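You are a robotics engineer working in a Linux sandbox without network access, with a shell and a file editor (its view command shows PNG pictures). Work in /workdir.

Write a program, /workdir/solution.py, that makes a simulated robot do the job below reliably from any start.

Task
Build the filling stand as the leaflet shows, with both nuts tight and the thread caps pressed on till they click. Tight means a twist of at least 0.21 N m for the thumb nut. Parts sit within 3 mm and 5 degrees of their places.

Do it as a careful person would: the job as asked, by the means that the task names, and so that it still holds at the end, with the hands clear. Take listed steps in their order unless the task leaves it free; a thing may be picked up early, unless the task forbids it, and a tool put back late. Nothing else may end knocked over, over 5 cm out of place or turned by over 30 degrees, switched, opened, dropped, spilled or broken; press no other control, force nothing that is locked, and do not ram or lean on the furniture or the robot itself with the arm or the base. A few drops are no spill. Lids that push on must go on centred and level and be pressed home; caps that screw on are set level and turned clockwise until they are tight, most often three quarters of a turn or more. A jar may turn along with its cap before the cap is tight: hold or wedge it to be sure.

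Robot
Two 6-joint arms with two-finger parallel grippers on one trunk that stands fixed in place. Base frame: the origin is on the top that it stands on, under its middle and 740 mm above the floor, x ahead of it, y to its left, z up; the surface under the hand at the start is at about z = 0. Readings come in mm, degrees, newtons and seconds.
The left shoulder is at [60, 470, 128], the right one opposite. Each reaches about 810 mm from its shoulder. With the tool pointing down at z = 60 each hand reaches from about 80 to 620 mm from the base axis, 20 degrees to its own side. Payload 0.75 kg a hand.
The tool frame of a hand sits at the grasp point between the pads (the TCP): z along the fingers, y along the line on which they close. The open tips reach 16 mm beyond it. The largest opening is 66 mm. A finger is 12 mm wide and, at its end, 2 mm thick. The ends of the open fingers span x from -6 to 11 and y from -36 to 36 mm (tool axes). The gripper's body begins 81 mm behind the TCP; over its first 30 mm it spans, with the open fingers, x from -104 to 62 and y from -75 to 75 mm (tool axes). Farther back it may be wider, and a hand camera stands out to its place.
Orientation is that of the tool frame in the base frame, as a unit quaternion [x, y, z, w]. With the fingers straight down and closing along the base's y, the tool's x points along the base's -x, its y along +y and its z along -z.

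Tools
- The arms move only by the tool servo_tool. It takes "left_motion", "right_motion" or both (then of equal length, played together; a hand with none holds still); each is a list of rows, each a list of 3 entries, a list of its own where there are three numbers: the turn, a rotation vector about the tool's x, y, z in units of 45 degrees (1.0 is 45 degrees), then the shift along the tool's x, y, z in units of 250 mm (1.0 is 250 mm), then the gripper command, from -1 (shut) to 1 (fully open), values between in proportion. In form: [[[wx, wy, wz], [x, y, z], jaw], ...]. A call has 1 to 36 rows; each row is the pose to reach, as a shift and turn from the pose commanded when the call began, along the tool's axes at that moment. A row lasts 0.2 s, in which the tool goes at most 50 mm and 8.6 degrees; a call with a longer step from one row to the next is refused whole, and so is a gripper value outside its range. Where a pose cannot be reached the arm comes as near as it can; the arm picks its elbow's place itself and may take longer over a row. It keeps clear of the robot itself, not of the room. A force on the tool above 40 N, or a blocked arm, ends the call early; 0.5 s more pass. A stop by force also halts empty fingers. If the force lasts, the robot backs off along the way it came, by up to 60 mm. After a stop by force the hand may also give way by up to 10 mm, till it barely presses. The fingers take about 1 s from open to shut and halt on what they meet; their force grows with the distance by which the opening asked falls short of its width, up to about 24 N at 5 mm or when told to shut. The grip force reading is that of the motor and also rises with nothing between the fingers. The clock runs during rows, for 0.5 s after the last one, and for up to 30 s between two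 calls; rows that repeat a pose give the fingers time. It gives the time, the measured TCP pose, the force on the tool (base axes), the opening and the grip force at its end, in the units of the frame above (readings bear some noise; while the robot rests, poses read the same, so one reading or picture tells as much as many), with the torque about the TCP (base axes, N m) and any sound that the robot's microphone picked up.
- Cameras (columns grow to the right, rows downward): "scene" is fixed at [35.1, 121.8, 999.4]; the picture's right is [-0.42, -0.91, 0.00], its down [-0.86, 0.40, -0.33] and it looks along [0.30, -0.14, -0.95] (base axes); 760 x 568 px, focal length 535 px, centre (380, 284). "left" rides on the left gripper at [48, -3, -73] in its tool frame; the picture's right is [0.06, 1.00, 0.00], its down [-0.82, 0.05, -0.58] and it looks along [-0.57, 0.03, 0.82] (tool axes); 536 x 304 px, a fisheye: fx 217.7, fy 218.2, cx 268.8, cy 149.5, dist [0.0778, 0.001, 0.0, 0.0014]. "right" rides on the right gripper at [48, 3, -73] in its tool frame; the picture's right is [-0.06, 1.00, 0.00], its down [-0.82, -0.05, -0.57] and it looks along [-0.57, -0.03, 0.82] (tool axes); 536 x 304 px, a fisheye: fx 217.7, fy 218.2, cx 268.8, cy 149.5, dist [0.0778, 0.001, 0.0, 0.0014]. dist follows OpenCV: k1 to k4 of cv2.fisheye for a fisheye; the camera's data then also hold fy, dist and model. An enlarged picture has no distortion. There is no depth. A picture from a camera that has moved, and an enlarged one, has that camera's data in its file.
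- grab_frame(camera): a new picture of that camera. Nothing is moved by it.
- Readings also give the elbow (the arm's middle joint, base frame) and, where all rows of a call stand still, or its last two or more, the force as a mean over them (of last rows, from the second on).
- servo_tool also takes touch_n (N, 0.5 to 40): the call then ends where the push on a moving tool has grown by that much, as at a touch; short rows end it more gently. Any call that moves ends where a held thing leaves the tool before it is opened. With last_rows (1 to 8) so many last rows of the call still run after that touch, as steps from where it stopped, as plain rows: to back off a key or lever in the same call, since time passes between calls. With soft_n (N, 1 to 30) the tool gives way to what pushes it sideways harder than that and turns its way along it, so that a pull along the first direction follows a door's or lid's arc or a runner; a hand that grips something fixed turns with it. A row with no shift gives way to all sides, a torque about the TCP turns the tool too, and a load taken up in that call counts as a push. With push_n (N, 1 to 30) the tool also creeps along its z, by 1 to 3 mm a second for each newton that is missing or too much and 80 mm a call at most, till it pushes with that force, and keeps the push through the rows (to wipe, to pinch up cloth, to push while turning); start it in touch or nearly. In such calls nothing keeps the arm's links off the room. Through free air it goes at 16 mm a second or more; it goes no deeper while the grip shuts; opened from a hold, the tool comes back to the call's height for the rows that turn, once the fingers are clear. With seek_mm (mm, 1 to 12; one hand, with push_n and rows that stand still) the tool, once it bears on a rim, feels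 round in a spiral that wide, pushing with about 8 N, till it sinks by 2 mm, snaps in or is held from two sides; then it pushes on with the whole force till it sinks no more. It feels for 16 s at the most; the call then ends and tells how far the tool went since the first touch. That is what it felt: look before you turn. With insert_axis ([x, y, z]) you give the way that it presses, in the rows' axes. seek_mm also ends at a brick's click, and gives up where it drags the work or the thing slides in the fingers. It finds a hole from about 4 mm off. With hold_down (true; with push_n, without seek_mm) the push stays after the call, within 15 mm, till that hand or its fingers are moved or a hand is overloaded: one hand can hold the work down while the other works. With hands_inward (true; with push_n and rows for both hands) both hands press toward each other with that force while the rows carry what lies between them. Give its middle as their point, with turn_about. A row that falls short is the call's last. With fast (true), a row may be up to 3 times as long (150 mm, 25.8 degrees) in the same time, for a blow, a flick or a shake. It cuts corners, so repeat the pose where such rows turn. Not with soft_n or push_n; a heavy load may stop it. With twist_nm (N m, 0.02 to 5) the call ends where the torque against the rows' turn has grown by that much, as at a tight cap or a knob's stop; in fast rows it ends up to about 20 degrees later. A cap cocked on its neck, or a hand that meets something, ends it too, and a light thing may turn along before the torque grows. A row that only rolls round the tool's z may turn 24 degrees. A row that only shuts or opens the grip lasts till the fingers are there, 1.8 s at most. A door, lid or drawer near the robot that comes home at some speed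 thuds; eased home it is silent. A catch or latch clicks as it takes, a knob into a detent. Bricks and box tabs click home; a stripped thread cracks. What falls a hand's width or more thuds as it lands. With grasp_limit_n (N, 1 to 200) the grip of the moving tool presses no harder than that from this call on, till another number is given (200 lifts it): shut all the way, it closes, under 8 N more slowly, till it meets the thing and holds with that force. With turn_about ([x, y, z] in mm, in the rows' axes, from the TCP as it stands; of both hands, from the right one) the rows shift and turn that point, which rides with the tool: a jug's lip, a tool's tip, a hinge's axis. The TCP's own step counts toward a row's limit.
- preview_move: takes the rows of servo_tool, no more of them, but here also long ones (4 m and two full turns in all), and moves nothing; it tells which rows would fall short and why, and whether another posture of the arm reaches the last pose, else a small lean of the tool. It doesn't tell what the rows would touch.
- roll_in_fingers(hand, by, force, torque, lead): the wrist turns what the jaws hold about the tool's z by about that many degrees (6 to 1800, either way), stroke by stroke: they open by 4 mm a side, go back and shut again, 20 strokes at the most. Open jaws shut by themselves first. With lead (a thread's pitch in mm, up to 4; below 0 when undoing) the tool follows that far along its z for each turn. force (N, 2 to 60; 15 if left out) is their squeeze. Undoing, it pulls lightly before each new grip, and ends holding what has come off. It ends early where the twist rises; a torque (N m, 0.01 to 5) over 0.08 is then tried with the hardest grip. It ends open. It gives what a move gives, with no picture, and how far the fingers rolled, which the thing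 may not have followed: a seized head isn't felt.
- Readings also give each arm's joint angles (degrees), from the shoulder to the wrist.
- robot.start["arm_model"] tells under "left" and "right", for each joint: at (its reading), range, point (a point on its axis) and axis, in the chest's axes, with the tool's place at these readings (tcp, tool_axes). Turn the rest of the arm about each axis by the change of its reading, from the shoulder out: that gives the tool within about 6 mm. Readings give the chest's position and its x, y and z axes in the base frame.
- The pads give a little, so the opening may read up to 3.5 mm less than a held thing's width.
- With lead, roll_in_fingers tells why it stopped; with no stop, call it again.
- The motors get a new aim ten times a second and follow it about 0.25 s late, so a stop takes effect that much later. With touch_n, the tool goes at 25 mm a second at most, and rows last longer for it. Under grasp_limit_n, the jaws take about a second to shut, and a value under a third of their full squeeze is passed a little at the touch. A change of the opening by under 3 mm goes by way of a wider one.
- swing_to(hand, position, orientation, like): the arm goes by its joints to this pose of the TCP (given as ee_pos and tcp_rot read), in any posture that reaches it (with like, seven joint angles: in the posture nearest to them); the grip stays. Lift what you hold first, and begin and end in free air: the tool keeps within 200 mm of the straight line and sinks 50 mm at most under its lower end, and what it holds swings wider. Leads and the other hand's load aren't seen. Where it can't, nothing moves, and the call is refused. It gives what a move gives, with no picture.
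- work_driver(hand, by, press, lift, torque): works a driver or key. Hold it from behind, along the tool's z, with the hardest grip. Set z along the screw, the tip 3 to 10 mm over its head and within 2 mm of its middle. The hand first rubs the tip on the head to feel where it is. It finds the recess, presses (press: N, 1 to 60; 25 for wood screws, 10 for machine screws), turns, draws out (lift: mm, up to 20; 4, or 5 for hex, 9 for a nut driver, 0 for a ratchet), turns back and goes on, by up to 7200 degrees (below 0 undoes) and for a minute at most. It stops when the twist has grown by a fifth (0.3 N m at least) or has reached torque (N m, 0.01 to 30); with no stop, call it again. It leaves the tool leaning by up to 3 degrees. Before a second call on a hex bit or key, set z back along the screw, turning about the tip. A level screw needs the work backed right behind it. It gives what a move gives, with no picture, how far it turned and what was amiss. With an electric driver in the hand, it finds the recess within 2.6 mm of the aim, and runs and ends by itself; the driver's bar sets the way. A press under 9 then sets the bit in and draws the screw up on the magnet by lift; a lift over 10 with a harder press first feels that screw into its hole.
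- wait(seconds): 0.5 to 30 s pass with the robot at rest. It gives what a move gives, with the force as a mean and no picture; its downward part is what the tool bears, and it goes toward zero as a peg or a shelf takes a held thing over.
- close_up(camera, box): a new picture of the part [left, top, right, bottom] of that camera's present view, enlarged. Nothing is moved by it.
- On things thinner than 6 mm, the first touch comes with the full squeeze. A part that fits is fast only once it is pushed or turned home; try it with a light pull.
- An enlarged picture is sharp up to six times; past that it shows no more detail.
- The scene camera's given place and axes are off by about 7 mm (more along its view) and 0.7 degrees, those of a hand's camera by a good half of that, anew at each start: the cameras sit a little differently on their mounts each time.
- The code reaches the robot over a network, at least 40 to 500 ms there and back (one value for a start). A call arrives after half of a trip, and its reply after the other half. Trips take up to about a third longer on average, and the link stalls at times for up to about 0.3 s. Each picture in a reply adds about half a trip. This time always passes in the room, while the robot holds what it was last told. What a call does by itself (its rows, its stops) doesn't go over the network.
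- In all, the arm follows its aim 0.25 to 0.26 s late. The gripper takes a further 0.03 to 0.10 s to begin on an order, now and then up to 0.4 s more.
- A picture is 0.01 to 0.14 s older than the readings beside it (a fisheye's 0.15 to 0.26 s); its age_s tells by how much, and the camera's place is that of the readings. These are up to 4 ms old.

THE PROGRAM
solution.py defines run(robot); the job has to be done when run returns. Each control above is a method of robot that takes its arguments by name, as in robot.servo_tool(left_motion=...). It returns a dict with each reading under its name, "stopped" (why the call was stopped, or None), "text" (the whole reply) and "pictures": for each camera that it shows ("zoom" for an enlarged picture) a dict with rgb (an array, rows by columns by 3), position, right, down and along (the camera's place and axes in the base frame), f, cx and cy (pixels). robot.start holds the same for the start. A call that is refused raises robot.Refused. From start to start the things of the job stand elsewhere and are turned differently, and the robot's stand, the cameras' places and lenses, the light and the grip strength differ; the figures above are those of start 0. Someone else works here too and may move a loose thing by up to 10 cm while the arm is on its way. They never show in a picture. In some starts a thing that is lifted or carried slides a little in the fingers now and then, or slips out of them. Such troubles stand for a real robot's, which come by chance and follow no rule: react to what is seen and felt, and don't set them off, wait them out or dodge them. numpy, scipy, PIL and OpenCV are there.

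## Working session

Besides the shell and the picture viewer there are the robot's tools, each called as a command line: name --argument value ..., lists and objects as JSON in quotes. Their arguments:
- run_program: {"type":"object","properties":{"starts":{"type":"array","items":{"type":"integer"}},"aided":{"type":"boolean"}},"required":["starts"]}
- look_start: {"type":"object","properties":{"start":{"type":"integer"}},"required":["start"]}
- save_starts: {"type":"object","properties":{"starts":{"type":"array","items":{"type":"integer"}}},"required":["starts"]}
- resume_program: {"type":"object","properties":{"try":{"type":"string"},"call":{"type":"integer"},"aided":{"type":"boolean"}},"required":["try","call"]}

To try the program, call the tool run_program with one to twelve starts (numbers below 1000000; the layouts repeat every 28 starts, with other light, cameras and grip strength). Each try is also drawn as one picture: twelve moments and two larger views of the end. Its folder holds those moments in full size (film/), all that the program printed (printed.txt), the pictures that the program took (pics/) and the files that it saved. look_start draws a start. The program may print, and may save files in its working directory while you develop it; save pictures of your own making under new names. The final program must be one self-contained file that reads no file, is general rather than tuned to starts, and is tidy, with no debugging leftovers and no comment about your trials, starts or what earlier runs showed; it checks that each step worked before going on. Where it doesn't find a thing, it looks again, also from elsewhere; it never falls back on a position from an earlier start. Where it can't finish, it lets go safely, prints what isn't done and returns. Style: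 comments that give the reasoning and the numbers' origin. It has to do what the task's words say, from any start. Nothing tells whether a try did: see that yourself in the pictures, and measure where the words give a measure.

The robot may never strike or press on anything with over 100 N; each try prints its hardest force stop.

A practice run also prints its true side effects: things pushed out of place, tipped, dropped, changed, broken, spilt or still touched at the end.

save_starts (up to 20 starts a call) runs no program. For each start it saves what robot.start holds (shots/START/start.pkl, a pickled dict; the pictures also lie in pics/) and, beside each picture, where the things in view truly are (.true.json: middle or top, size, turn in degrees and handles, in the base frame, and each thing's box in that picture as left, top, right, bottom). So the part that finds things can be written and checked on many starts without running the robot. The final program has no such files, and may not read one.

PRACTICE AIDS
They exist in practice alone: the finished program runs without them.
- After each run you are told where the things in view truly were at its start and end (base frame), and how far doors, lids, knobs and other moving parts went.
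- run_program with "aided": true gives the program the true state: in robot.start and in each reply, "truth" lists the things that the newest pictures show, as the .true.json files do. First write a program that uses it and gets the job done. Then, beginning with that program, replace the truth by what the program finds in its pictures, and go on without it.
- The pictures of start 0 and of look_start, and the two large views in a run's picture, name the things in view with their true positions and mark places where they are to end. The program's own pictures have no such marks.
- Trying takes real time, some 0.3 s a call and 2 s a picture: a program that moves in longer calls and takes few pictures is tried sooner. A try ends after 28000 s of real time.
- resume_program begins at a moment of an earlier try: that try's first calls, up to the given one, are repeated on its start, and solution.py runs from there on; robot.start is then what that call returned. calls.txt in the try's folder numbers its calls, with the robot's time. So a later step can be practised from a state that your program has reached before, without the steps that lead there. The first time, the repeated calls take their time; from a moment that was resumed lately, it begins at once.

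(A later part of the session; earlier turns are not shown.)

View /workdir/runs/002_start0/pics/001_zoom.png

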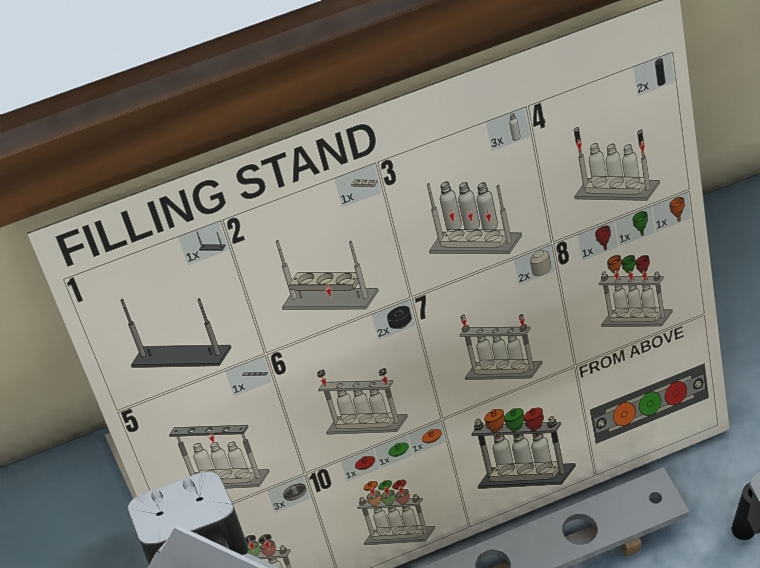

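View /workdir/runs/002_start0/pics/002_zoom.png

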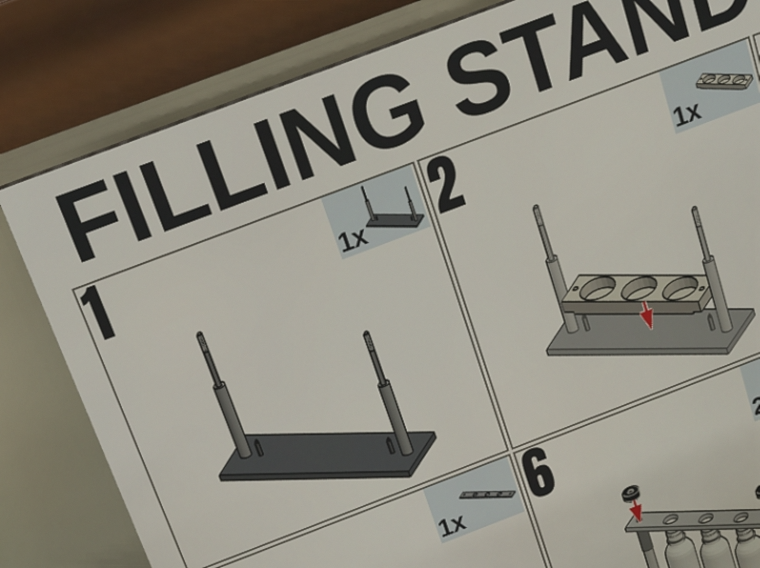

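View /workdir/runs/002_start0/pics/003_zoom.png

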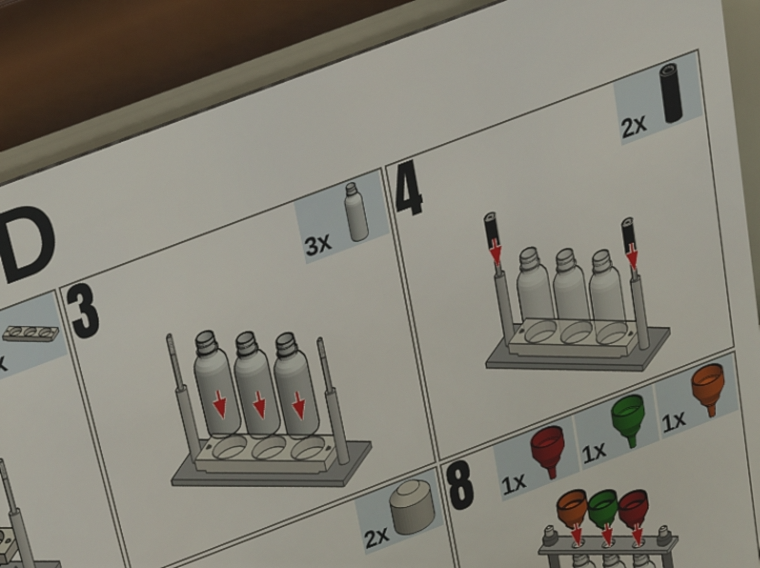

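View /workdir/runs/002_start0/pics/004_zoom.png

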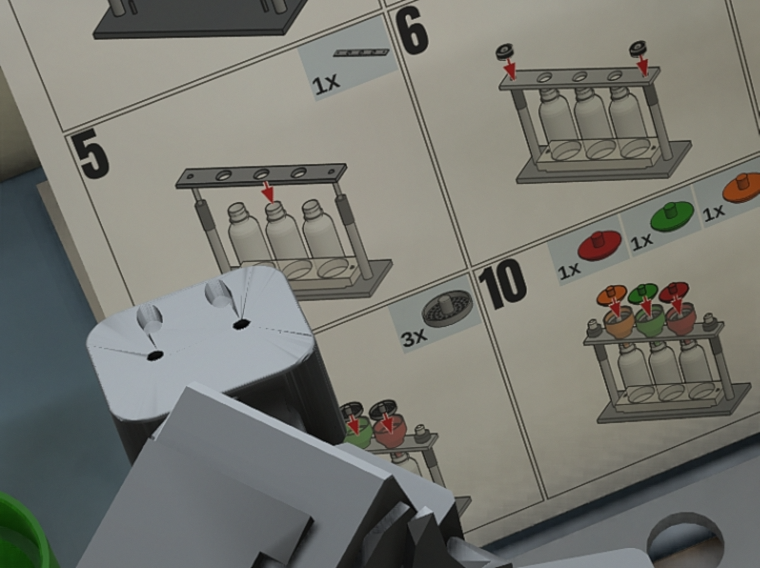

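View /workdir/runs/002_start0/pics/005_zoom.png

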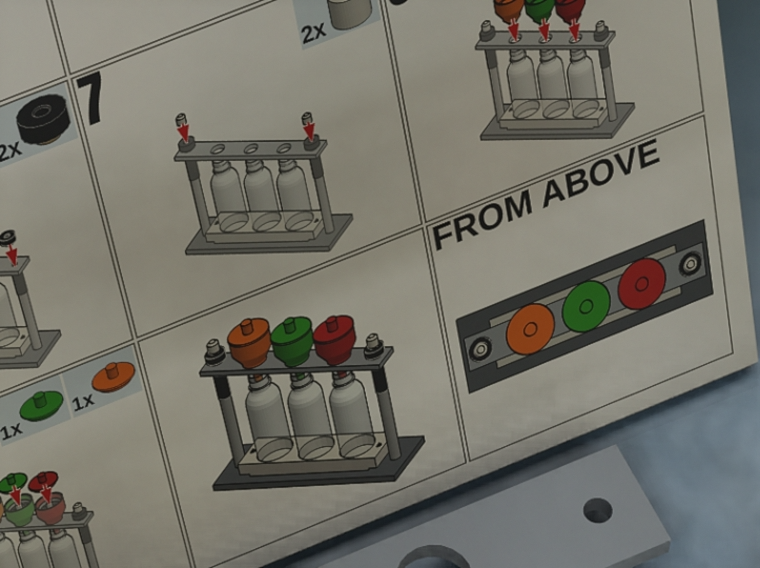

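View /workdir/runs/002_start0/pics/006_zoom.png

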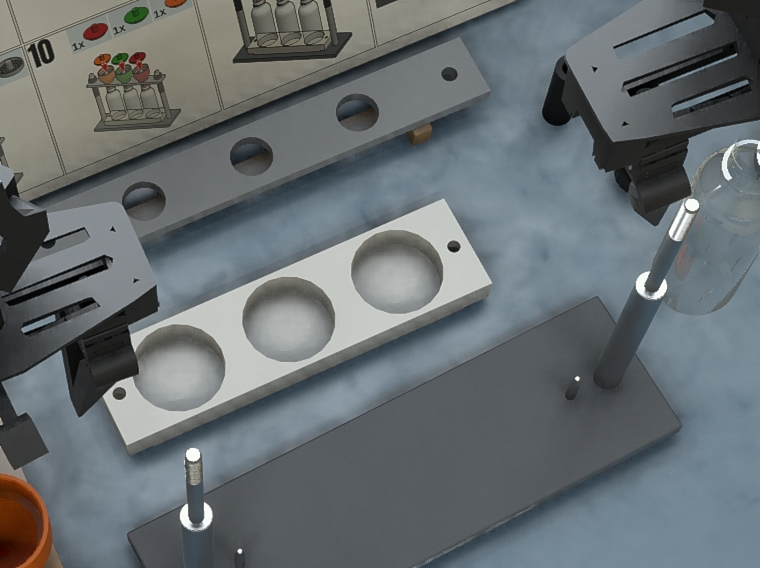

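View /workdir/runs/002_start0/pics/008_zoom.png

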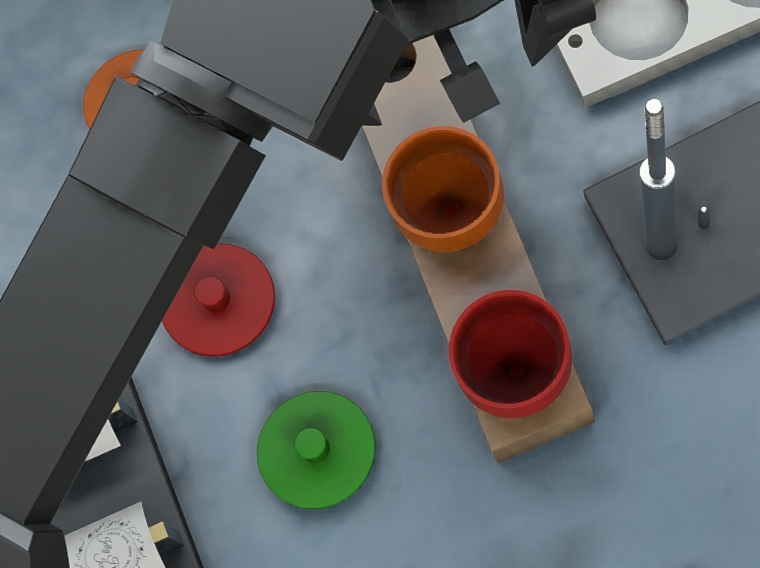

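View /workdir/runs/002_start0/pics/009_zoom.png

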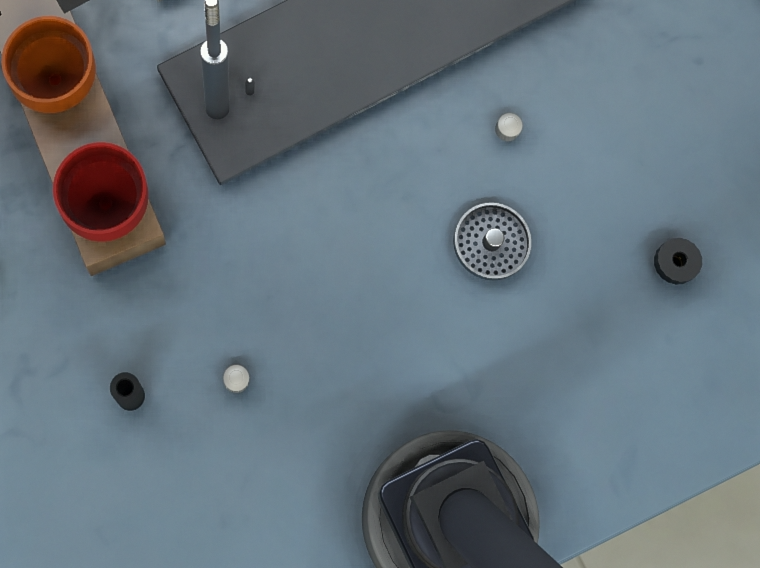

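View /workdir/runs/002_start0/pics/010_zoom.png

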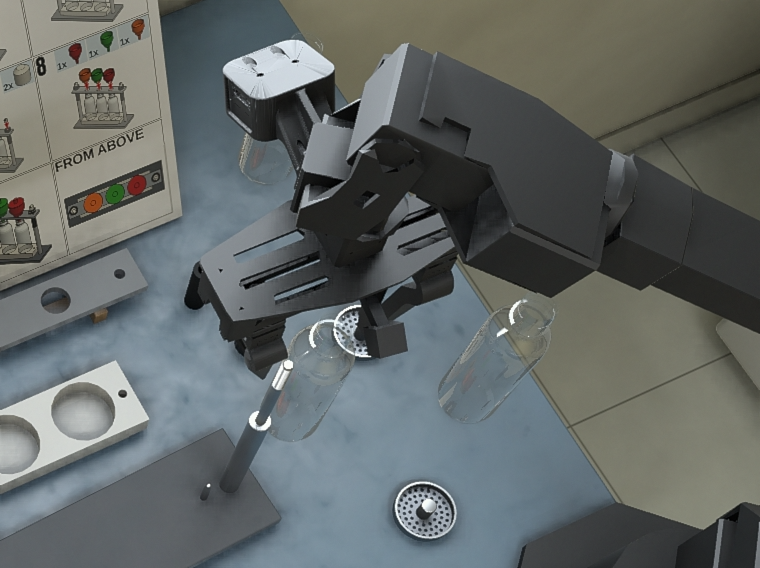

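View /workdir/runs/002_start0/film.png

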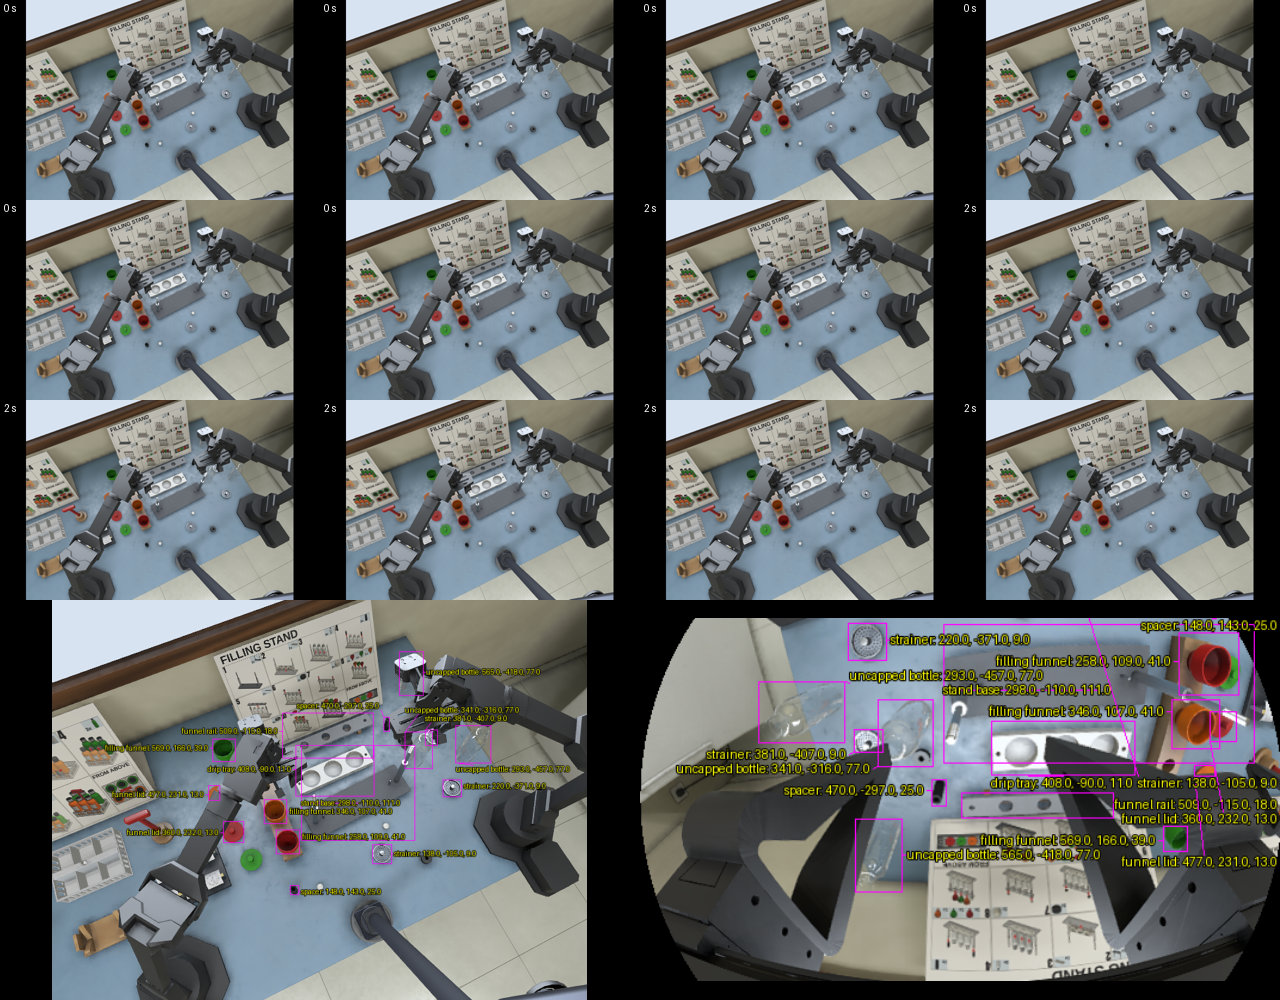

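```bash
cd /workdir; mkdir -p tmp; cat > mont.py <<'EOF'
import sys, cv2, numpy as np
def mont(files, out, cols=2, scale=1.0, labels=None):
    ims=[]
    for i,f in enumerate(files):
        im=cv2.imread(f) if isinstance(f,str) else f.copy()
        if scale!=1: im=cv2.resize(im,None,fx=scale,fy=scale,interpolation=cv2.INTER_AREA if scale<1 else cv2.INTER_CUBIC)
        lab = labels[i] if labels else (f[-28:] if isinstance(f,str) else str(i))
        cv2.putText(im,lab,(3,12),0,0.4,(0,0,0),3); cv2.putText(im,lab,(3,12),0,0.4,(0,255,255),1)
        ims.append(im)
    h=max(i.shape[0] for i in ims); w=max(i.shape[1] for i in ims)
    rows=(len(ims)+cols-1)//cols
    M=np.zeros((rows*h,cols*w,3),np.uint8)
    for k,i in enumerate(ims):
        M[k//cols*h:k//cols*h+i.shape[0],k%cols*w:k%cols*w+i.shape[1]]=i
    cv2.imwrite(out,M)
if __name__=="__main__":
    mont(sys.argv[4:],sys.argv[1],int(sys.argv[2]),float(sys.argv[3]))
EOF
python3 mont.py tmp/a.png 2 1 shots/{1,2,3,4}/pics/000_scene.png; python3 mont.py tmp/b.png 3 0.7 shots/{6,7,8,9,10,11,12,13,14}/pics/000_scene.png
python3 - <<'EOF'
import json,glob,pickle
for s in range(20):
    try: d=pickle.load(open(f'shots/{s}/start.pkl','rb'))
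    except: continue
    T={}
    for c in ['scene','left','right']:
        for t in json.load(open(f'shots/{s}/pics/000_{c}.true.json'))['things']:
            T[(t['name'],tuple(t['centre']))]=t
    print(s, d['pictures']['scene']['position'], d['pictures']['scene']['f'], d['left_ee_pos'], d['right_ee_pos'], d['arm_model']['left']['point'][0], d['arm_model']['right']['point'][0], d['chest position'])
    names=sorted(set(k[0] for k in T))
    for n in names:
        print('   ',n,[(*[int(v) for v in t['centre']],int(t['yaw']) if n in('stand base','drip tray','funnel rail') else t['tilt']) for k,t in T.items() if k[0]==n], [t['size'] for k,t in T.items() if k[0]==n][0])
    if s>3: break
EOF
```

```text
0 [ 35.1 121.8 999.4] 535.4 [343.7, 87.0, 226.2] [281.6, -215.0, 308.4] [60.0, 470.0, -48.0] [60.0, -470.0, -48.0] [0.1, -0.1, 128.0]
    drip tray [(408, -90, 11, -89)] [226.0, 59.0, 22.0]
    filling funnel [(346, 107, 41, 0), (569, 166, 39, 0), (258, 109, 41, 0)] [56.0, 56.0, 78.0]
    funnel lid [(360, 232, 13, 0), (477, 231, 13, 0)] [58.0, 58.0, 26.0]
    funnel rail [(509, -115, 18, -90)] [290.0, 40.0, 8.0]
    spacer [(148, 143, 25, 0), (470, -297, 25, 0)] [18.0, 18.0, 50.0]
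    stand base [(298, -110, 111, -87)] [300.0, 90.0, 221.0]
    strainer [(381, -407, 9, 0), (220, -371, 9, 0), (138, -105, 9, 0)] [49.0, 49.0, 18.0]
    uncapped bottle [(293, -457, 77, 0), (565, -418, 77, 0), (341, -316, 77, 0)] [50.0, 48.0, 154.0]
1 [-201.4  557.  1041.2] 780.3 [395.2, 469.8, 205.1] [261.6, -326.8, 335.3] [60.0, 470.0, -48.0] [60.0, -470.0, -48.0] [-0.0, 0.1, 127.9]
    drip tray [(433, -169, 11, -90)] [226.0, 59.0, 22.0]
    filling funnel [(177, 64, 39, 0), (551, 120, 39, 0), (404, 125, 39, 0)] [56.0, 56.0, 78.0]
    funnel lid [(196, -35, 13, 0), (55, 114, 13, 0)] [58.0, 58.0, 26.0]
    funnel rail [(506, -144, 18, -89)] [290.0, 40.0, 8.0]
    spacer [(220, -148, 25, 0), (252, -388, 25, 0)] [18.0, 18.0, 50.0]
    stand base [(327, -172, 111, -93)] [300.0, 90.0, 221.0]
    strainer [(455, -428, 9, 0), (596, -515, 9, 0), (114, -314, 9, 0)] [49.0, 49.0, 18.0]
    uncapped bottle [(154, -125, 77, 0), (338, -463, 77, 0), (434, -341, 77, 0)] [50.0, 48.0, 154.0]
2 [ -41.9  128.4 1404.3] 676.9 [353.4, 36.4, 225.6] [367.7, -276.9, 228.7] [60.0, 470.0, -48.0] [60.0, -470.0, -48.0] [-0.0, 0.0, 128.1]
    drip tray [(428, -115, 11, -90)] [226.0, 59.0, 22.0]
    filling funnel [(485, 151, 39, 0), (216, -73, 39, 0), (208, 15, 39, 0)] [56.0, 56.0, 78.0]
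    funnel lid [(374, 204, 13, 0), (102, 102, 13, 0)] [58.0, 58.0, 26.0]
    funnel rail [(499, -107, 18, -91)] [290.0, 40.0, 8.0]
    spacer [(198, -273, 25, 0), (202, -205, 25, 0)] [18.0, 18.0, 50.0]
    stand base [(325, -102, 111, -88)] [300.0, 90.0, 221.0]
    strainer [(322, -423, 9, 0), (260, -331, 9, 0), (408, -463, 9, 0)] [49.0, 49.0, 18.0]
    uncapped bottle [(62, -130, 77, 0), (123, -266, 77, 0), (418, -364, 77, 0)] [50.0, 48.0, 154.0]
3 [-108.6 -359.7 1430.8] 780.3 [351.5, 44.4, 225.7] [378.4, -270.8, 228.1] [60.0, 470.0, -48.0] [60.0, -470.0, -48.0] [0.0, 0.0, 128.2]
    drip tray [(420, -138, 11, -91)] [226.0, 59.0, 22.0]
    filling funnel [(114, -146, 39, 0), (444, 98, 41, 0), (138, -66, 39, 0)] [56.0, 56.0, 78.0]
    funnel lid [(324, 231, 13, 0), (605, 125, 13, 0)] [58.0, 58.0, 26.0]
    funnel rail [(502, -123, 18, -91)] [290.0, 40.0, 8.0]
    spacer [(98, 46, 25, 0), (185, -233, 25, 0)] [18.0, 18.0, 50.0]
    stand base [(318, -115, 111, -90)] [300.0, 90.0, 221.0]
    strainer [(462, -341, 9, 0), (579, -451, 9, 0), (396, -474, 9, 0)] [49.0, 49.0, 18.0]
    uncapped bottle [(357, -396, 77, 0), (111, -293, 77, 0), (336, -311, 77, 0)] [50.0, 48.0, 154.0]
4 [  82.8  -94.4 1125.6] 780.3 [289.9, 13.1, 226.0] [375.6, -298.7, 267.9] [60.0, 470.0, -48.0] [60.0, -470.0, -48.0] [-0.1, 0.0, 127.9]
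    drip tray [(428, -115, 11, -90)] [226.0, 59.0, 22.0]
    filling funnel [(296, 147, 39, 0), (432, 148, 39, 0), (139, -93, 39, 0)] [56.0, 56.0, 78.0]
    funnel lid [(139, 212, 13, 0), (533, 180, 13, 0)] [58.0, 58.0, 26.0]
    funnel rail [(501, -104, 18, -90)] [290.0, 40.0, 8.0]
    spacer [(170, -15, 25, 0), (140, -369, 25, 0)] [18.0, 18.0, 50.0]
    stand base [(333, -106, 111, -89)] [300.0, 90.0, 221.0]
    strainer [(546, -397, 9, 0), (285, -317, 9, 0), (383, -448, 9, 0)] [49.0, 49.0, 18.0]
    uncapped bottle [(267, -489, 77, 0), (207, -297, 77, 0), (378, -332, 77, 0)] [50.0, 48.0, 154.0]
```

View /workdir/tmp/a.png

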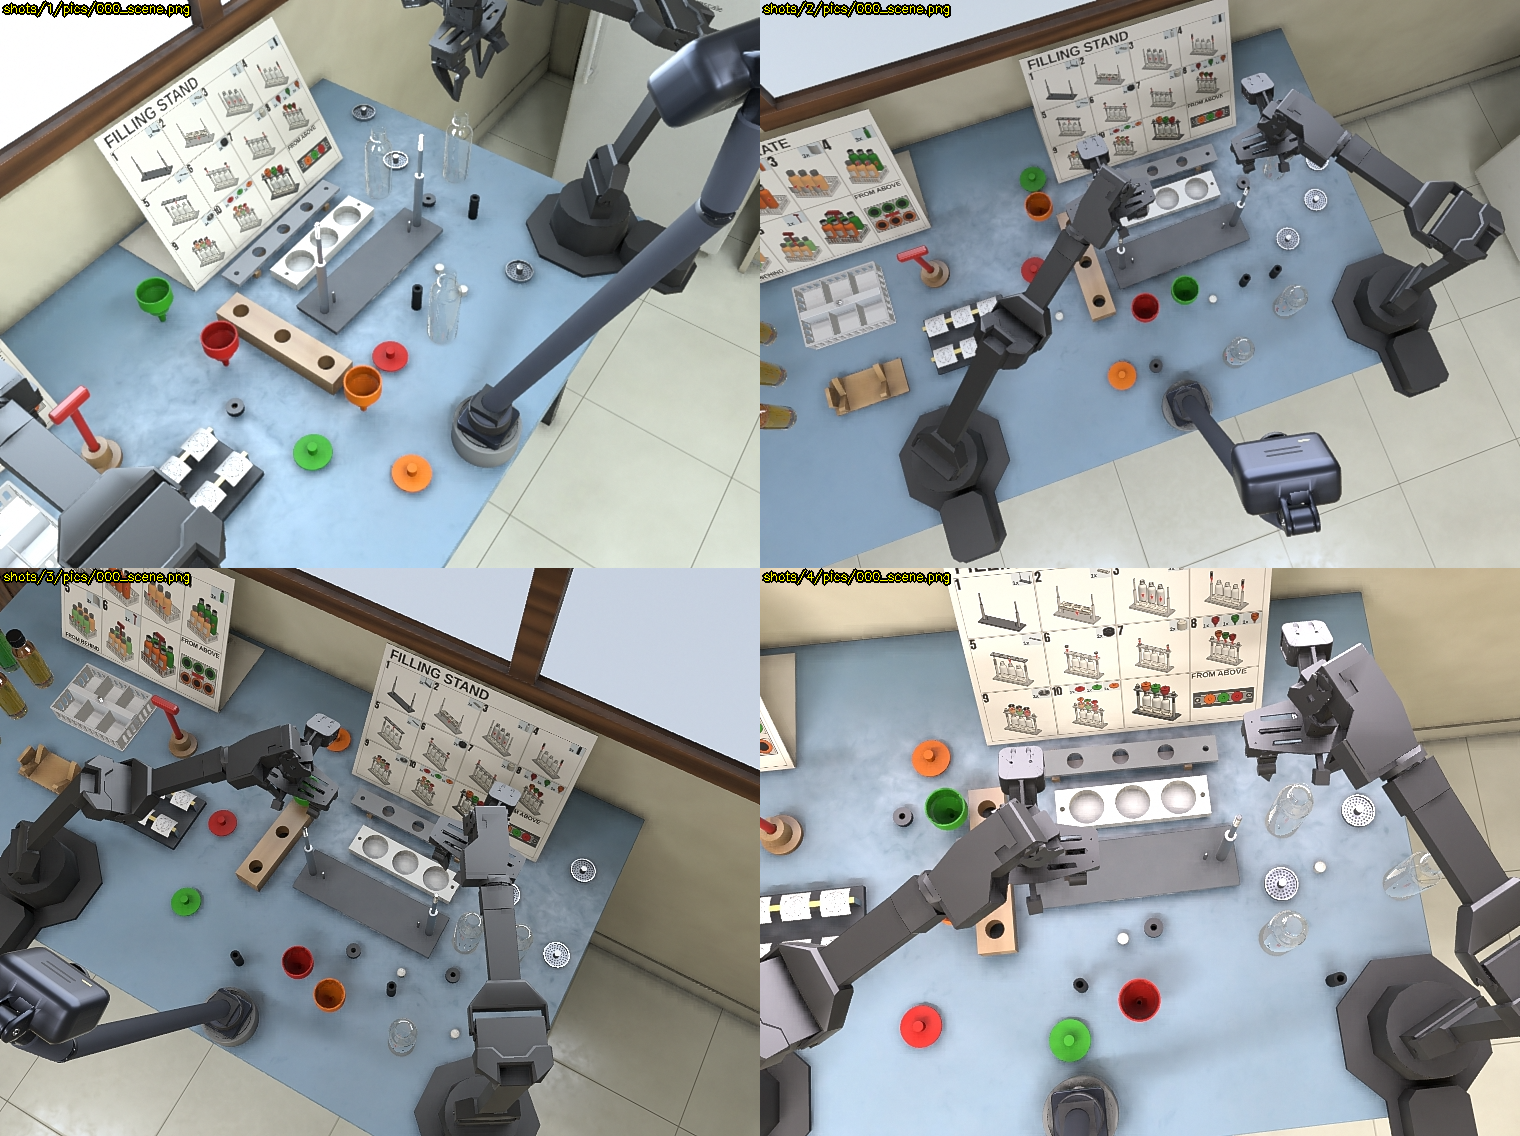

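View /workdir/tmp/b.png

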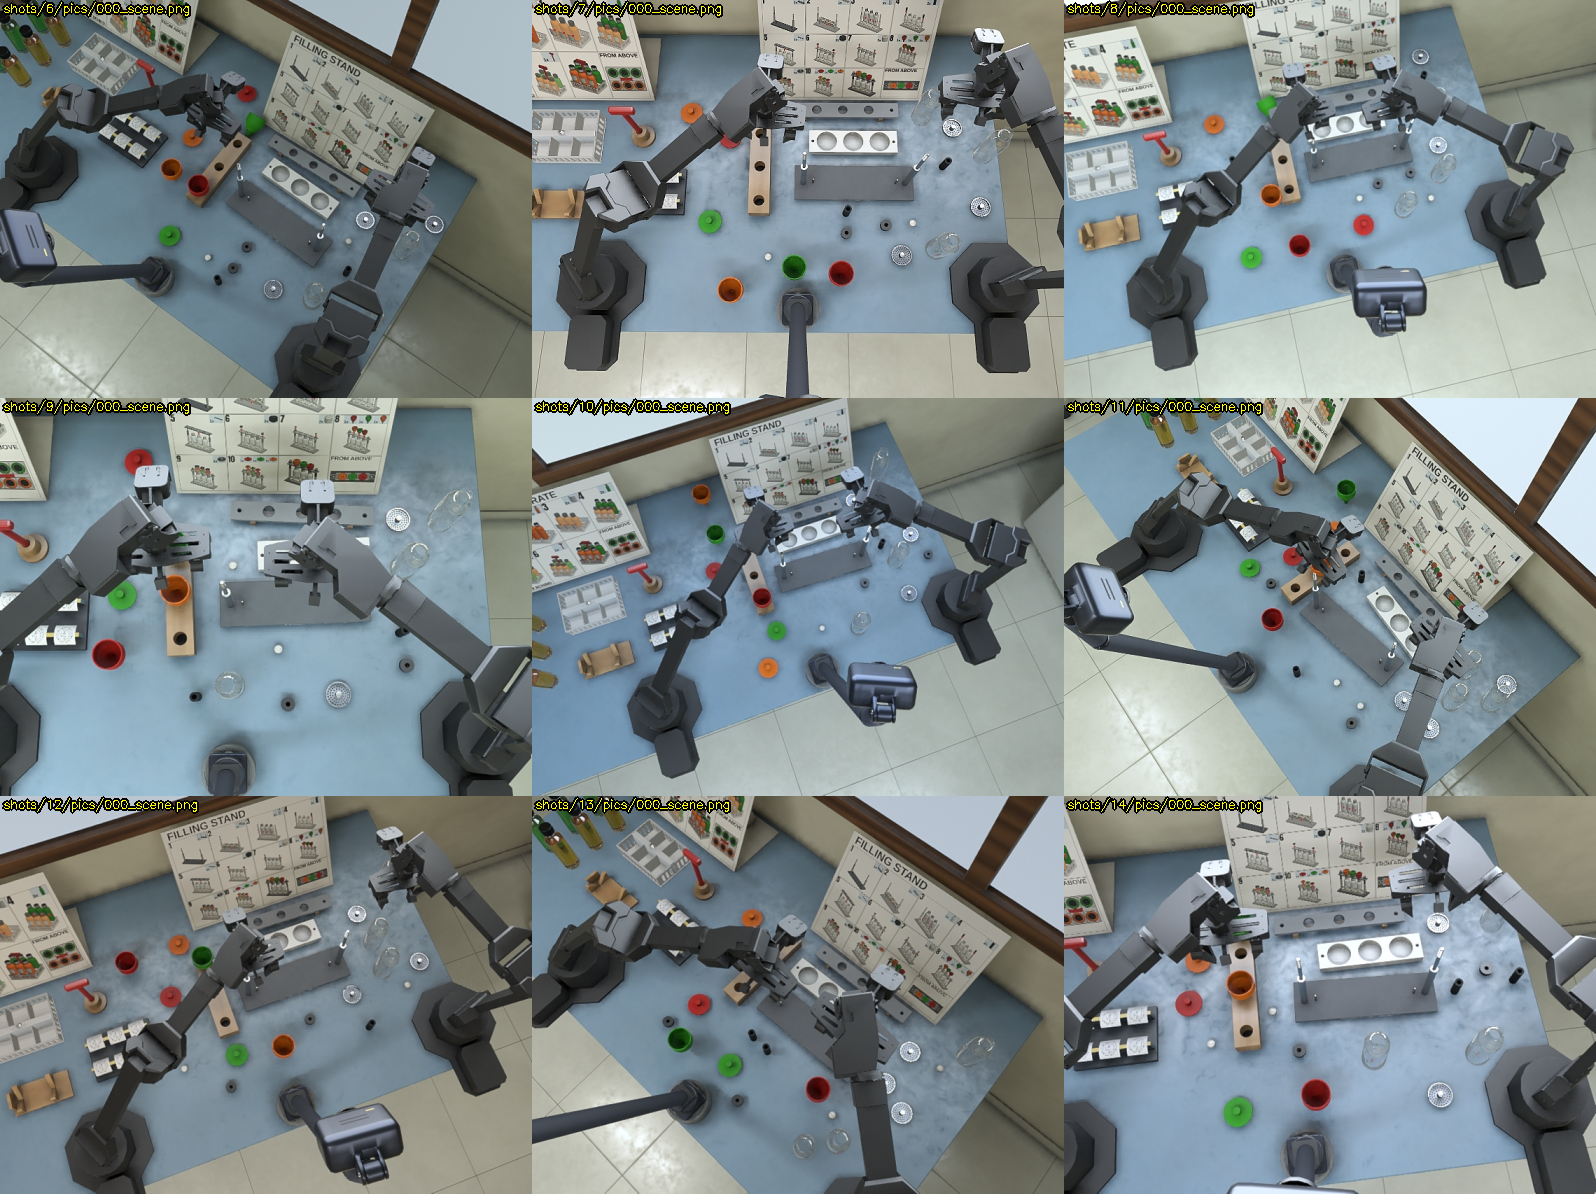

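```bash
cd /workdir; python3 - <<'EOF'
import json,glob,pickle, numpy as np, cv2
A={}
for s in range(20):
    try: d=pickle.load(open(f'shots/{s}/start.pkl','rb'))
    except: continue
    T={}
    for c in ['scene','left','right']:
        for t in json.load(open(f'shots/{s}/pics/000_{c}.true.json'))['things']:
            T[(t['name'],tuple(t['centre']))]=t
    print(s, d['pictures']['scene']['position'], d['pictures']['scene']['f'], d['pictures']['left']['f'], d['pictures']['left']['rgb'].shape,d['pictures']['scene']['rgb'].shape, d['left_ee_pos'], d['right_ee_pos'], len(T))
    for k,t in T.items(): A.setdefault(k[0],[]).append(list(t['centre'])+[t['yaw']]+t['size'])
im=np.full((800,1100,3),255,np.uint8)
cols={'filling funnel':(0,0,255),'funnel lid':(0,160,255),'spacer':(0,0,0),'strainer':(150,150,150),'uncapped bottle':(255,100,0)}
def P(x,y): return (int(500-y),int(700-x))
for n,v in A.items():
    v=np.array(v); print(n,len(v),v.min(0),v.max(0))
    for r in v:
        cv2.circle(im,P(r[0],r[1]),int(min(r[4],r[5])/4),cols.get(n,(0,200,0)),2)
for p in [(60,470),(60,-470),(0,0)]: cv2.circle(im,P(*p),40,(0,0,0),1)
for x in range(0,701,100): cv2.line(im,P(x,500),P(x,-600),(220,220,220))
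for y in range(-600,501,100): cv2.line(im,P(0,y),P(700,y),(220,220,220))
cv2.imwrite('tmp/a.png',im)
EOF
```

```text
0 [ 35.1 121.8 999.4] 535.4 217.7 (304, 536, 3) (568, 760, 3) [343.7, 87.0, 226.2] [281.6, -215.0, 308.4] 16
1 [-201.4  557.  1041.2] 780.3 217.7 (304, 536, 3) (568, 760, 3) [395.2, 469.8, 205.1] [261.6, -326.8, 335.3] 16
2 [ -41.9  128.4 1404.3] 676.9 217.7 (304, 536, 3) (568, 760, 3) [353.4, 36.4, 225.6] [367.7, -276.9, 228.7] 16
3 [-108.6 -359.7 1430.8] 780.3 217.7 (304, 536, 3) (568, 760, 3) [351.5, 44.4, 225.7] [378.4, -270.8, 228.1] 16
4 [  82.8  -94.4 1125.6] 780.3 217.7 (304, 536, 3) (568, 760, 3) [289.9, 13.1, 226.0] [375.6, -298.7, 267.9] 16
6 [-117.8 -440.  1446.6] 780.3 217.7 (304, 536, 3) (568, 760, 3) [352.7, 39.4, 228.6] [400.0, -413.5, 267.3] 16
7 [ -17.6    9.7 1078.7] 632.4 217.7 (304, 536, 3) (568, 760, 3) [349.5, 62.0, 225.9] [379.6, -329.8, 271.6] 16
8 [-172.5   97.1 1431.7] 761.9 217.7 (304, 536, 3) (568, 760, 3) [351.8, 41.8, 225.8] [304.2, -181.1, 250.0] 16
9 [ 145.3  -74.8 1039.2] 745.9 217.7 (304, 536, 3) (568, 760, 3) [345.5, 78.8, 226.0] [323.0, -144.7, 227.7] 16
10 [-148.8  117.4 1411.1] 673.3 217.7 (304, 536, 3) (568, 760, 3) [352.0, 41.7, 224.9] [285.9, -208.9, 287.1] 16
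11 [ -44.9 -455.9 1397.3] 780.3 217.7 (304, 536, 3) (568, 760, 3) [289.6, 20.1, 226.7] [360.3, -313.0, 228.5] 16
12 [-112.4  107.3 1407.1] 780.3 217.7 (304, 536, 3) (568, 760, 3) [290.2, 3.2, 225.4] [342.7, -364.7, 258.2] 16
13 [  72.4 -301.9 1099.9] 644.7 217.7 (304, 536, 3) (568, 760, 3) [290.3, 6.6, 225.9] [280.2, -217.0, 308.5] 16
14 [ -96.4  -42.4 1086.4] 780.3 217.7 (304, 536, 3) (568, 760, 3) [342.6, 90.5, 226.9] [386.3, -273.6, 228.2] 16
15 [ -35.1   27.6 1105. ] 580.6 217.7 (304, 536, 3) (568, 760, 3) [290.5, 1.2, 224.9] [419.7, -406.2, 228.5] 16
16 [ 108.2  -80.8 1064.6] 697.9 217.7 (304, 536, 3) (568, 760, 3) [348.7, 62.7, 226.0] [363.3, -207.7, 228.1] 16
17 [  58.6  217.5 1087.1] 630.6 217.7 (304, 536, 3) (568, 760, 3) [347.5, 71.7, 225.8] [311.8, -279.5, 326.2] 16
18 [-126.1  647.1  875.2] 698.7 217.7 (304, 536, 3) (568, 760, 3) [396.3, 470.8, 246.7] [346.2, -428.3, 251.4] 16
19 [-187.    -8.1 1405.1] 780.3 217.7 (304, 536, 3) (568, 760, 3) [350.6, 51.4, 226.5] [402.6, -283.0, 228.1] 16
stand base 19 [ 281. -179.  111.  -96.  300.   90.  221.] [ 333. -102.  111.  -81.  300.   90.  221.]
drip tray 19 [ 404. -181.   11.  -94.  226.   59.   22.] [433. -66.  11. -83. 226.  59.  22.]
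uncapped bottle 57 [  62. -522.   26. -167.   50.   48.  154.] [598.  -4.  77. 178.  50.  48. 154.]
filling funnel 57 [  42. -213.   19. -174.   56.   56.   78.] [654. 298.  41. 178.  56.  56.  78.]
funnel rail 19 [ 498. -165.   18.  -93.  290.   40.    8.] [ 509. -104.   18.  -89.  290.   40.    8.]
strainer 57 [  87. -533.    9. -173.   49.   49.   18.] [ 607. -105.    9.  174.   49.   49.   18.]
funnel lid 38 [  55.  -82.   13. -155.   58.   58.   26.] [624. 287.  13. 159.  58.  58.  26.]
spacer 38 [  88. -480.   25. -179.   18.   18.   50.] [513. 232.  25. 175.  18.  18.  50.]
```

View /workdir/tmp/a.png

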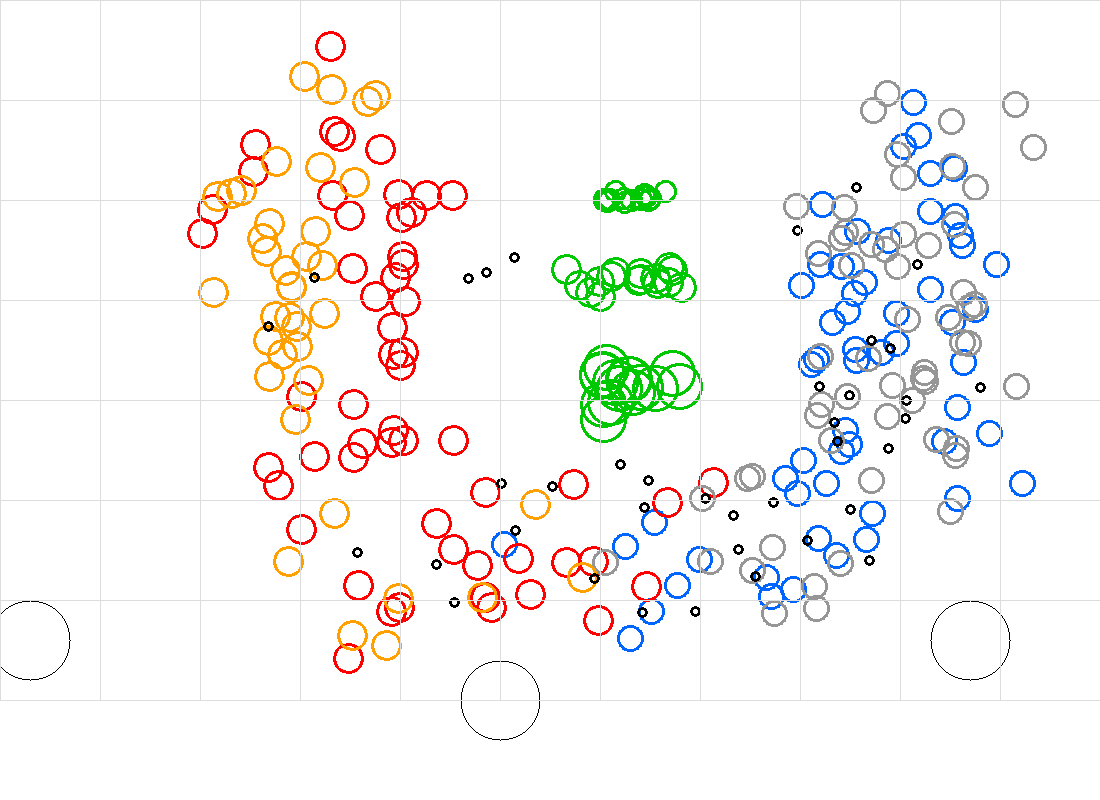

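```bash
cd /workdir; python3 - <<'EOF'
import json,glob,pickle, numpy as np, cv2
for s in range(20):
    try: d=pickle.load(open(f'shots/{s}/start.pkl','rb'))
    except: continue
    T=json.load(open(f'shots/{s}/pics/000_scene.true.json'))['things']
    for t in T:
        if t['tilt']>2 or t['foot_top_z'][0]>2.5 and t['name']!='funnel rail': print(s,t)
    print(s,[ (t['centre'],t['yaw']) for t in T if t['name'] in('stand base','drip tray','funnel rail')])
EOF
python3 mont.py tmp/a.png 3 0.7 shots/{15,16,17,18,19}/pics/000_scene.png
```

```text
0 [([298.0, -110.0, 111.0], -87.0), ([408.0, -90.0, 11.0], -89.0), ([509.0, -115.0, 18.0], -90.0)]
1 [([327.0, -172.0, 111.0], -93.0), ([433.0, -169.0, 11.0], -90.0), ([506.0, -144.0, 18.0], -89.0)]
2 [([325.0, -102.0, 111.0], -88.0), ([428.0, -115.0, 11.0], -90.0), ([499.0, -107.0, 18.0], -91.0)]
3 [([318.0, -115.0, 111.0], -90.0), ([420.0, -138.0, 11.0], -91.0), ([502.0, -123.0, 18.0], -91.0)]
4 [([333.0, -106.0, 111.0], -89.0), ([428.0, -115.0, 11.0], -90.0), ([501.0, -104.0, 18.0], -90.0)]
6 {'name': 'filling funnel', 'centre': [505.0, 48.0, 22.0], 'size': [56.0, 56.0, 78.0], 'yaw': 62.0, 'tilt': 63, 'foot_top_z': [-31.0, 75.0], 'box': [350, 160, 381, 198]}
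6 [([314.0, -179.0, 111.0], -93.0), ([430.0, -172.0, 11.0], -93.0), ([509.0, -165.0, 18.0], -90.0)]
7 [([313.0, -140.0, 111.0], -90.0), ([421.0, -140.0, 11.0], -90.0), ([509.0, -115.0, 18.0], -90.0)]
8 {'name': 'filling funnel', 'centre': [506.0, 102.0, 19.0], 'size': [56.0, 56.0, 78.0], 'yaw': 111.0, 'tilt': 68, 'foot_top_z': [-27.0, 66.0], 'box': [274, 136, 304, 168]}
8 [([318.0, -115.0, 111.0], -90.0), ([419.0, -99.0, 11.0], -90.0), ([500.0, -131.0, 18.0], -91.0)]
9 [([321.0, -128.0, 111.0], -88.0), ([418.0, -168.0, 11.0], -88.0), ([504.0, -146.0, 18.0], -93.0)]
10 [([312.0, -119.0, 111.0], -92.0), ([428.0, -115.0, 11.0], -90.0), ([500.0, -104.0, 18.0], -91.0)]
11 [([296.0, -103.0, 111.0], -81.0), ([422.0, -155.0, 11.0], -94.0), ([509.0, -115.0, 18.0], -90.0)]
12 [([318.0, -115.0, 111.0], -90.0), ([428.0, -115.0, 11.0], -90.0), ([500.0, -148.0, 18.0], -91.0)]
13 [([326.0, -102.0, 111.0], -89.0), ([431.0, -66.0, 11.0], -89.0), ([509.0, -115.0, 18.0], -90.0)]
14 [([312.0, -155.0, 111.0], -93.0), ([413.0, -181.0, 11.0], -90.0), ([498.0, -124.0, 18.0], -91.0)]
15 {'name': 'uncapped bottle', 'centre': [240.0, -303.0, 26.0], 'size': [50.0, 48.0, 154.0], 'yaw': -2.0, 'tilt': 88, 'foot_top_z': [-11.0, 62.0], 'box': [493, 286, 576, 313]}
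15 {'name': 'filling funnel', 'centre': [505.0, 74.0, 22.0], 'size': [56.0, 56.0, 78.0], 'yaw': -18.0, 'tilt': 63, 'foot_top_z': [-24.0, 69.0], 'box': [312, 171, 341, 206]}
15 [([281.0, -103.0, 111.0], -96.0), ([404.0, -100.0, 11.0], -83.0), ([509.0, -115.0, 18.0], -90.0)]
16 [([308.0, -132.0, 111.0], -94.0), ([424.0, -111.0, 11.0], -86.0), ([509.0, -115.0, 18.0], -90.0)]
17 [([318.0, -115.0, 111.0], -90.0), ([415.0, -79.0, 11.0], -87.0), ([501.0, -141.0, 18.0], -91.0)]
18 [([318.0, -115.0, 111.0], -90.0), ([417.0, -157.0, 11.0], -91.0), ([502.0, -150.0, 18.0], -92.0)]
19 [([321.0, -129.0, 111.0], -92.0), ([427.0, -140.0, 11.0], -89.0), ([501.0, -109.0, 18.0], -91.0)]
```

View /workdir/tmp/a.png

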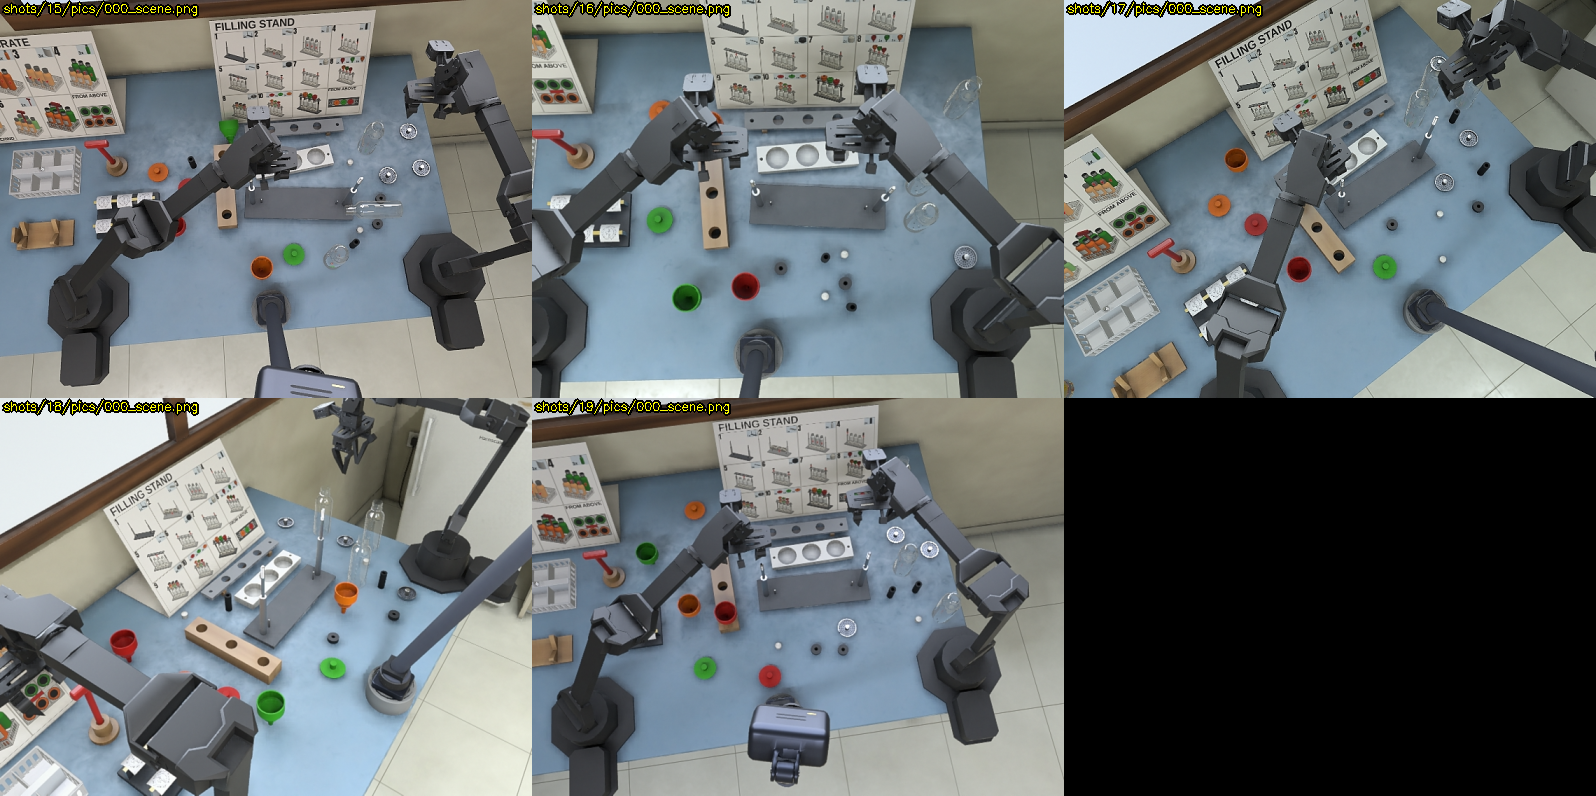

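```bash
cd /workdir; cat > solution.py <<'EOF'
import numpy as np, time
from scipy.spatial.transform import Rotation as Rot
def pose(r,h): return np.array(r[h+'_ee_pos'],float), Rot.from_quat(r[h+'_tcp_rot']).as_matrix()
def run(robot):
    r=robot.start
    def T(name,f,**k):
        t=time.time(); c=time.process_time()
        o=f(**k)
        print(name,'real %.2f'%(time.time()-t),'sim',o.get('time'),'pics',list(o.get('pictures',{}).keys()),'stopped',o['stopped'])
        return o
    def rel(h,dp,n,jaw=1,hold=0,**k):
        nonlocal r
        p,R=pose(r,h)
        d=R.T@np.array(dp,float)/250
        rows=[[[0,0,0],list(d*(i+1)/n),jaw] for i in range(n)]
        rows+=[rows[-1]]*hold
        r=T('servo',robot.servo_tool,**{h+'_motion':rows},**k)
        p2,R2=pose(r,h)
        print('  asked',dp,'got',np.round(p2-p,1),'rot',np.round(np.degrees(Rot.from_matrix(R2@R.T).as_rotvec()),2),'F',r[h+'_contact_force'],r[h+'_wrist_torque'])
    rel('right',[0,0,30],3)
    print(r['text']); print(type(r['pictures']), type(r['pictures'].get('right')))
    t=time.time(); 
    for k,v in r['pictures'].items(): print(k,v['rgb'].shape, time.time()-t)
    r=T('wait',robot.wait,seconds=1); print(pose(r,'right')[0])
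    for d in [[0,0,-30],[30,0,0],[-30,0,0],[0,-30,0],[0,30,0],[2,0,0],[2,0,0],[-2,0,0],[-2,0,0],[-2,0,0],[0,2,0],[0,2,0],[0,-2,0],[0,-2,0],[0,0,2],[0,0,2],[0,0,-2],[0,0,-2]]:
        rel('right',d,2)
    o=T('prev',robot.preview_move,right_motion=[[[0,0,0],[0,1.0,0],1],[[0,0,0],[0,1.5,0],1]]); print(o['text'])
    o=T('swing',robot.swing_to,hand='right',position=[250,-450,330],orientation=[0,1,0,0]); print(o['text'])
    o=T('swing',robot.swing_to,hand='left',position=[300,450,330],orientation=[0,1,0,0]); print(o['text'])
    o=T('grab',robot.grab_frame,camera='scene'); print(o['text'])
    o=T('grab',robot.grab_frame,camera='right'); print(o['text'])
    o=T('zoom',robot.close_up,camera='right',box=[200,50,330,150]); print(o['text'], {k:v for k,v in o['pictures']['zoom'].items() if k!='rgb'},o['pictures']['zoom']['rgb'].shape)
    o=T('zoom',robot.close_up,camera='scene',box=[200,50,330,150]); print(o['text'])
EOF
```

```text
(no output)
```

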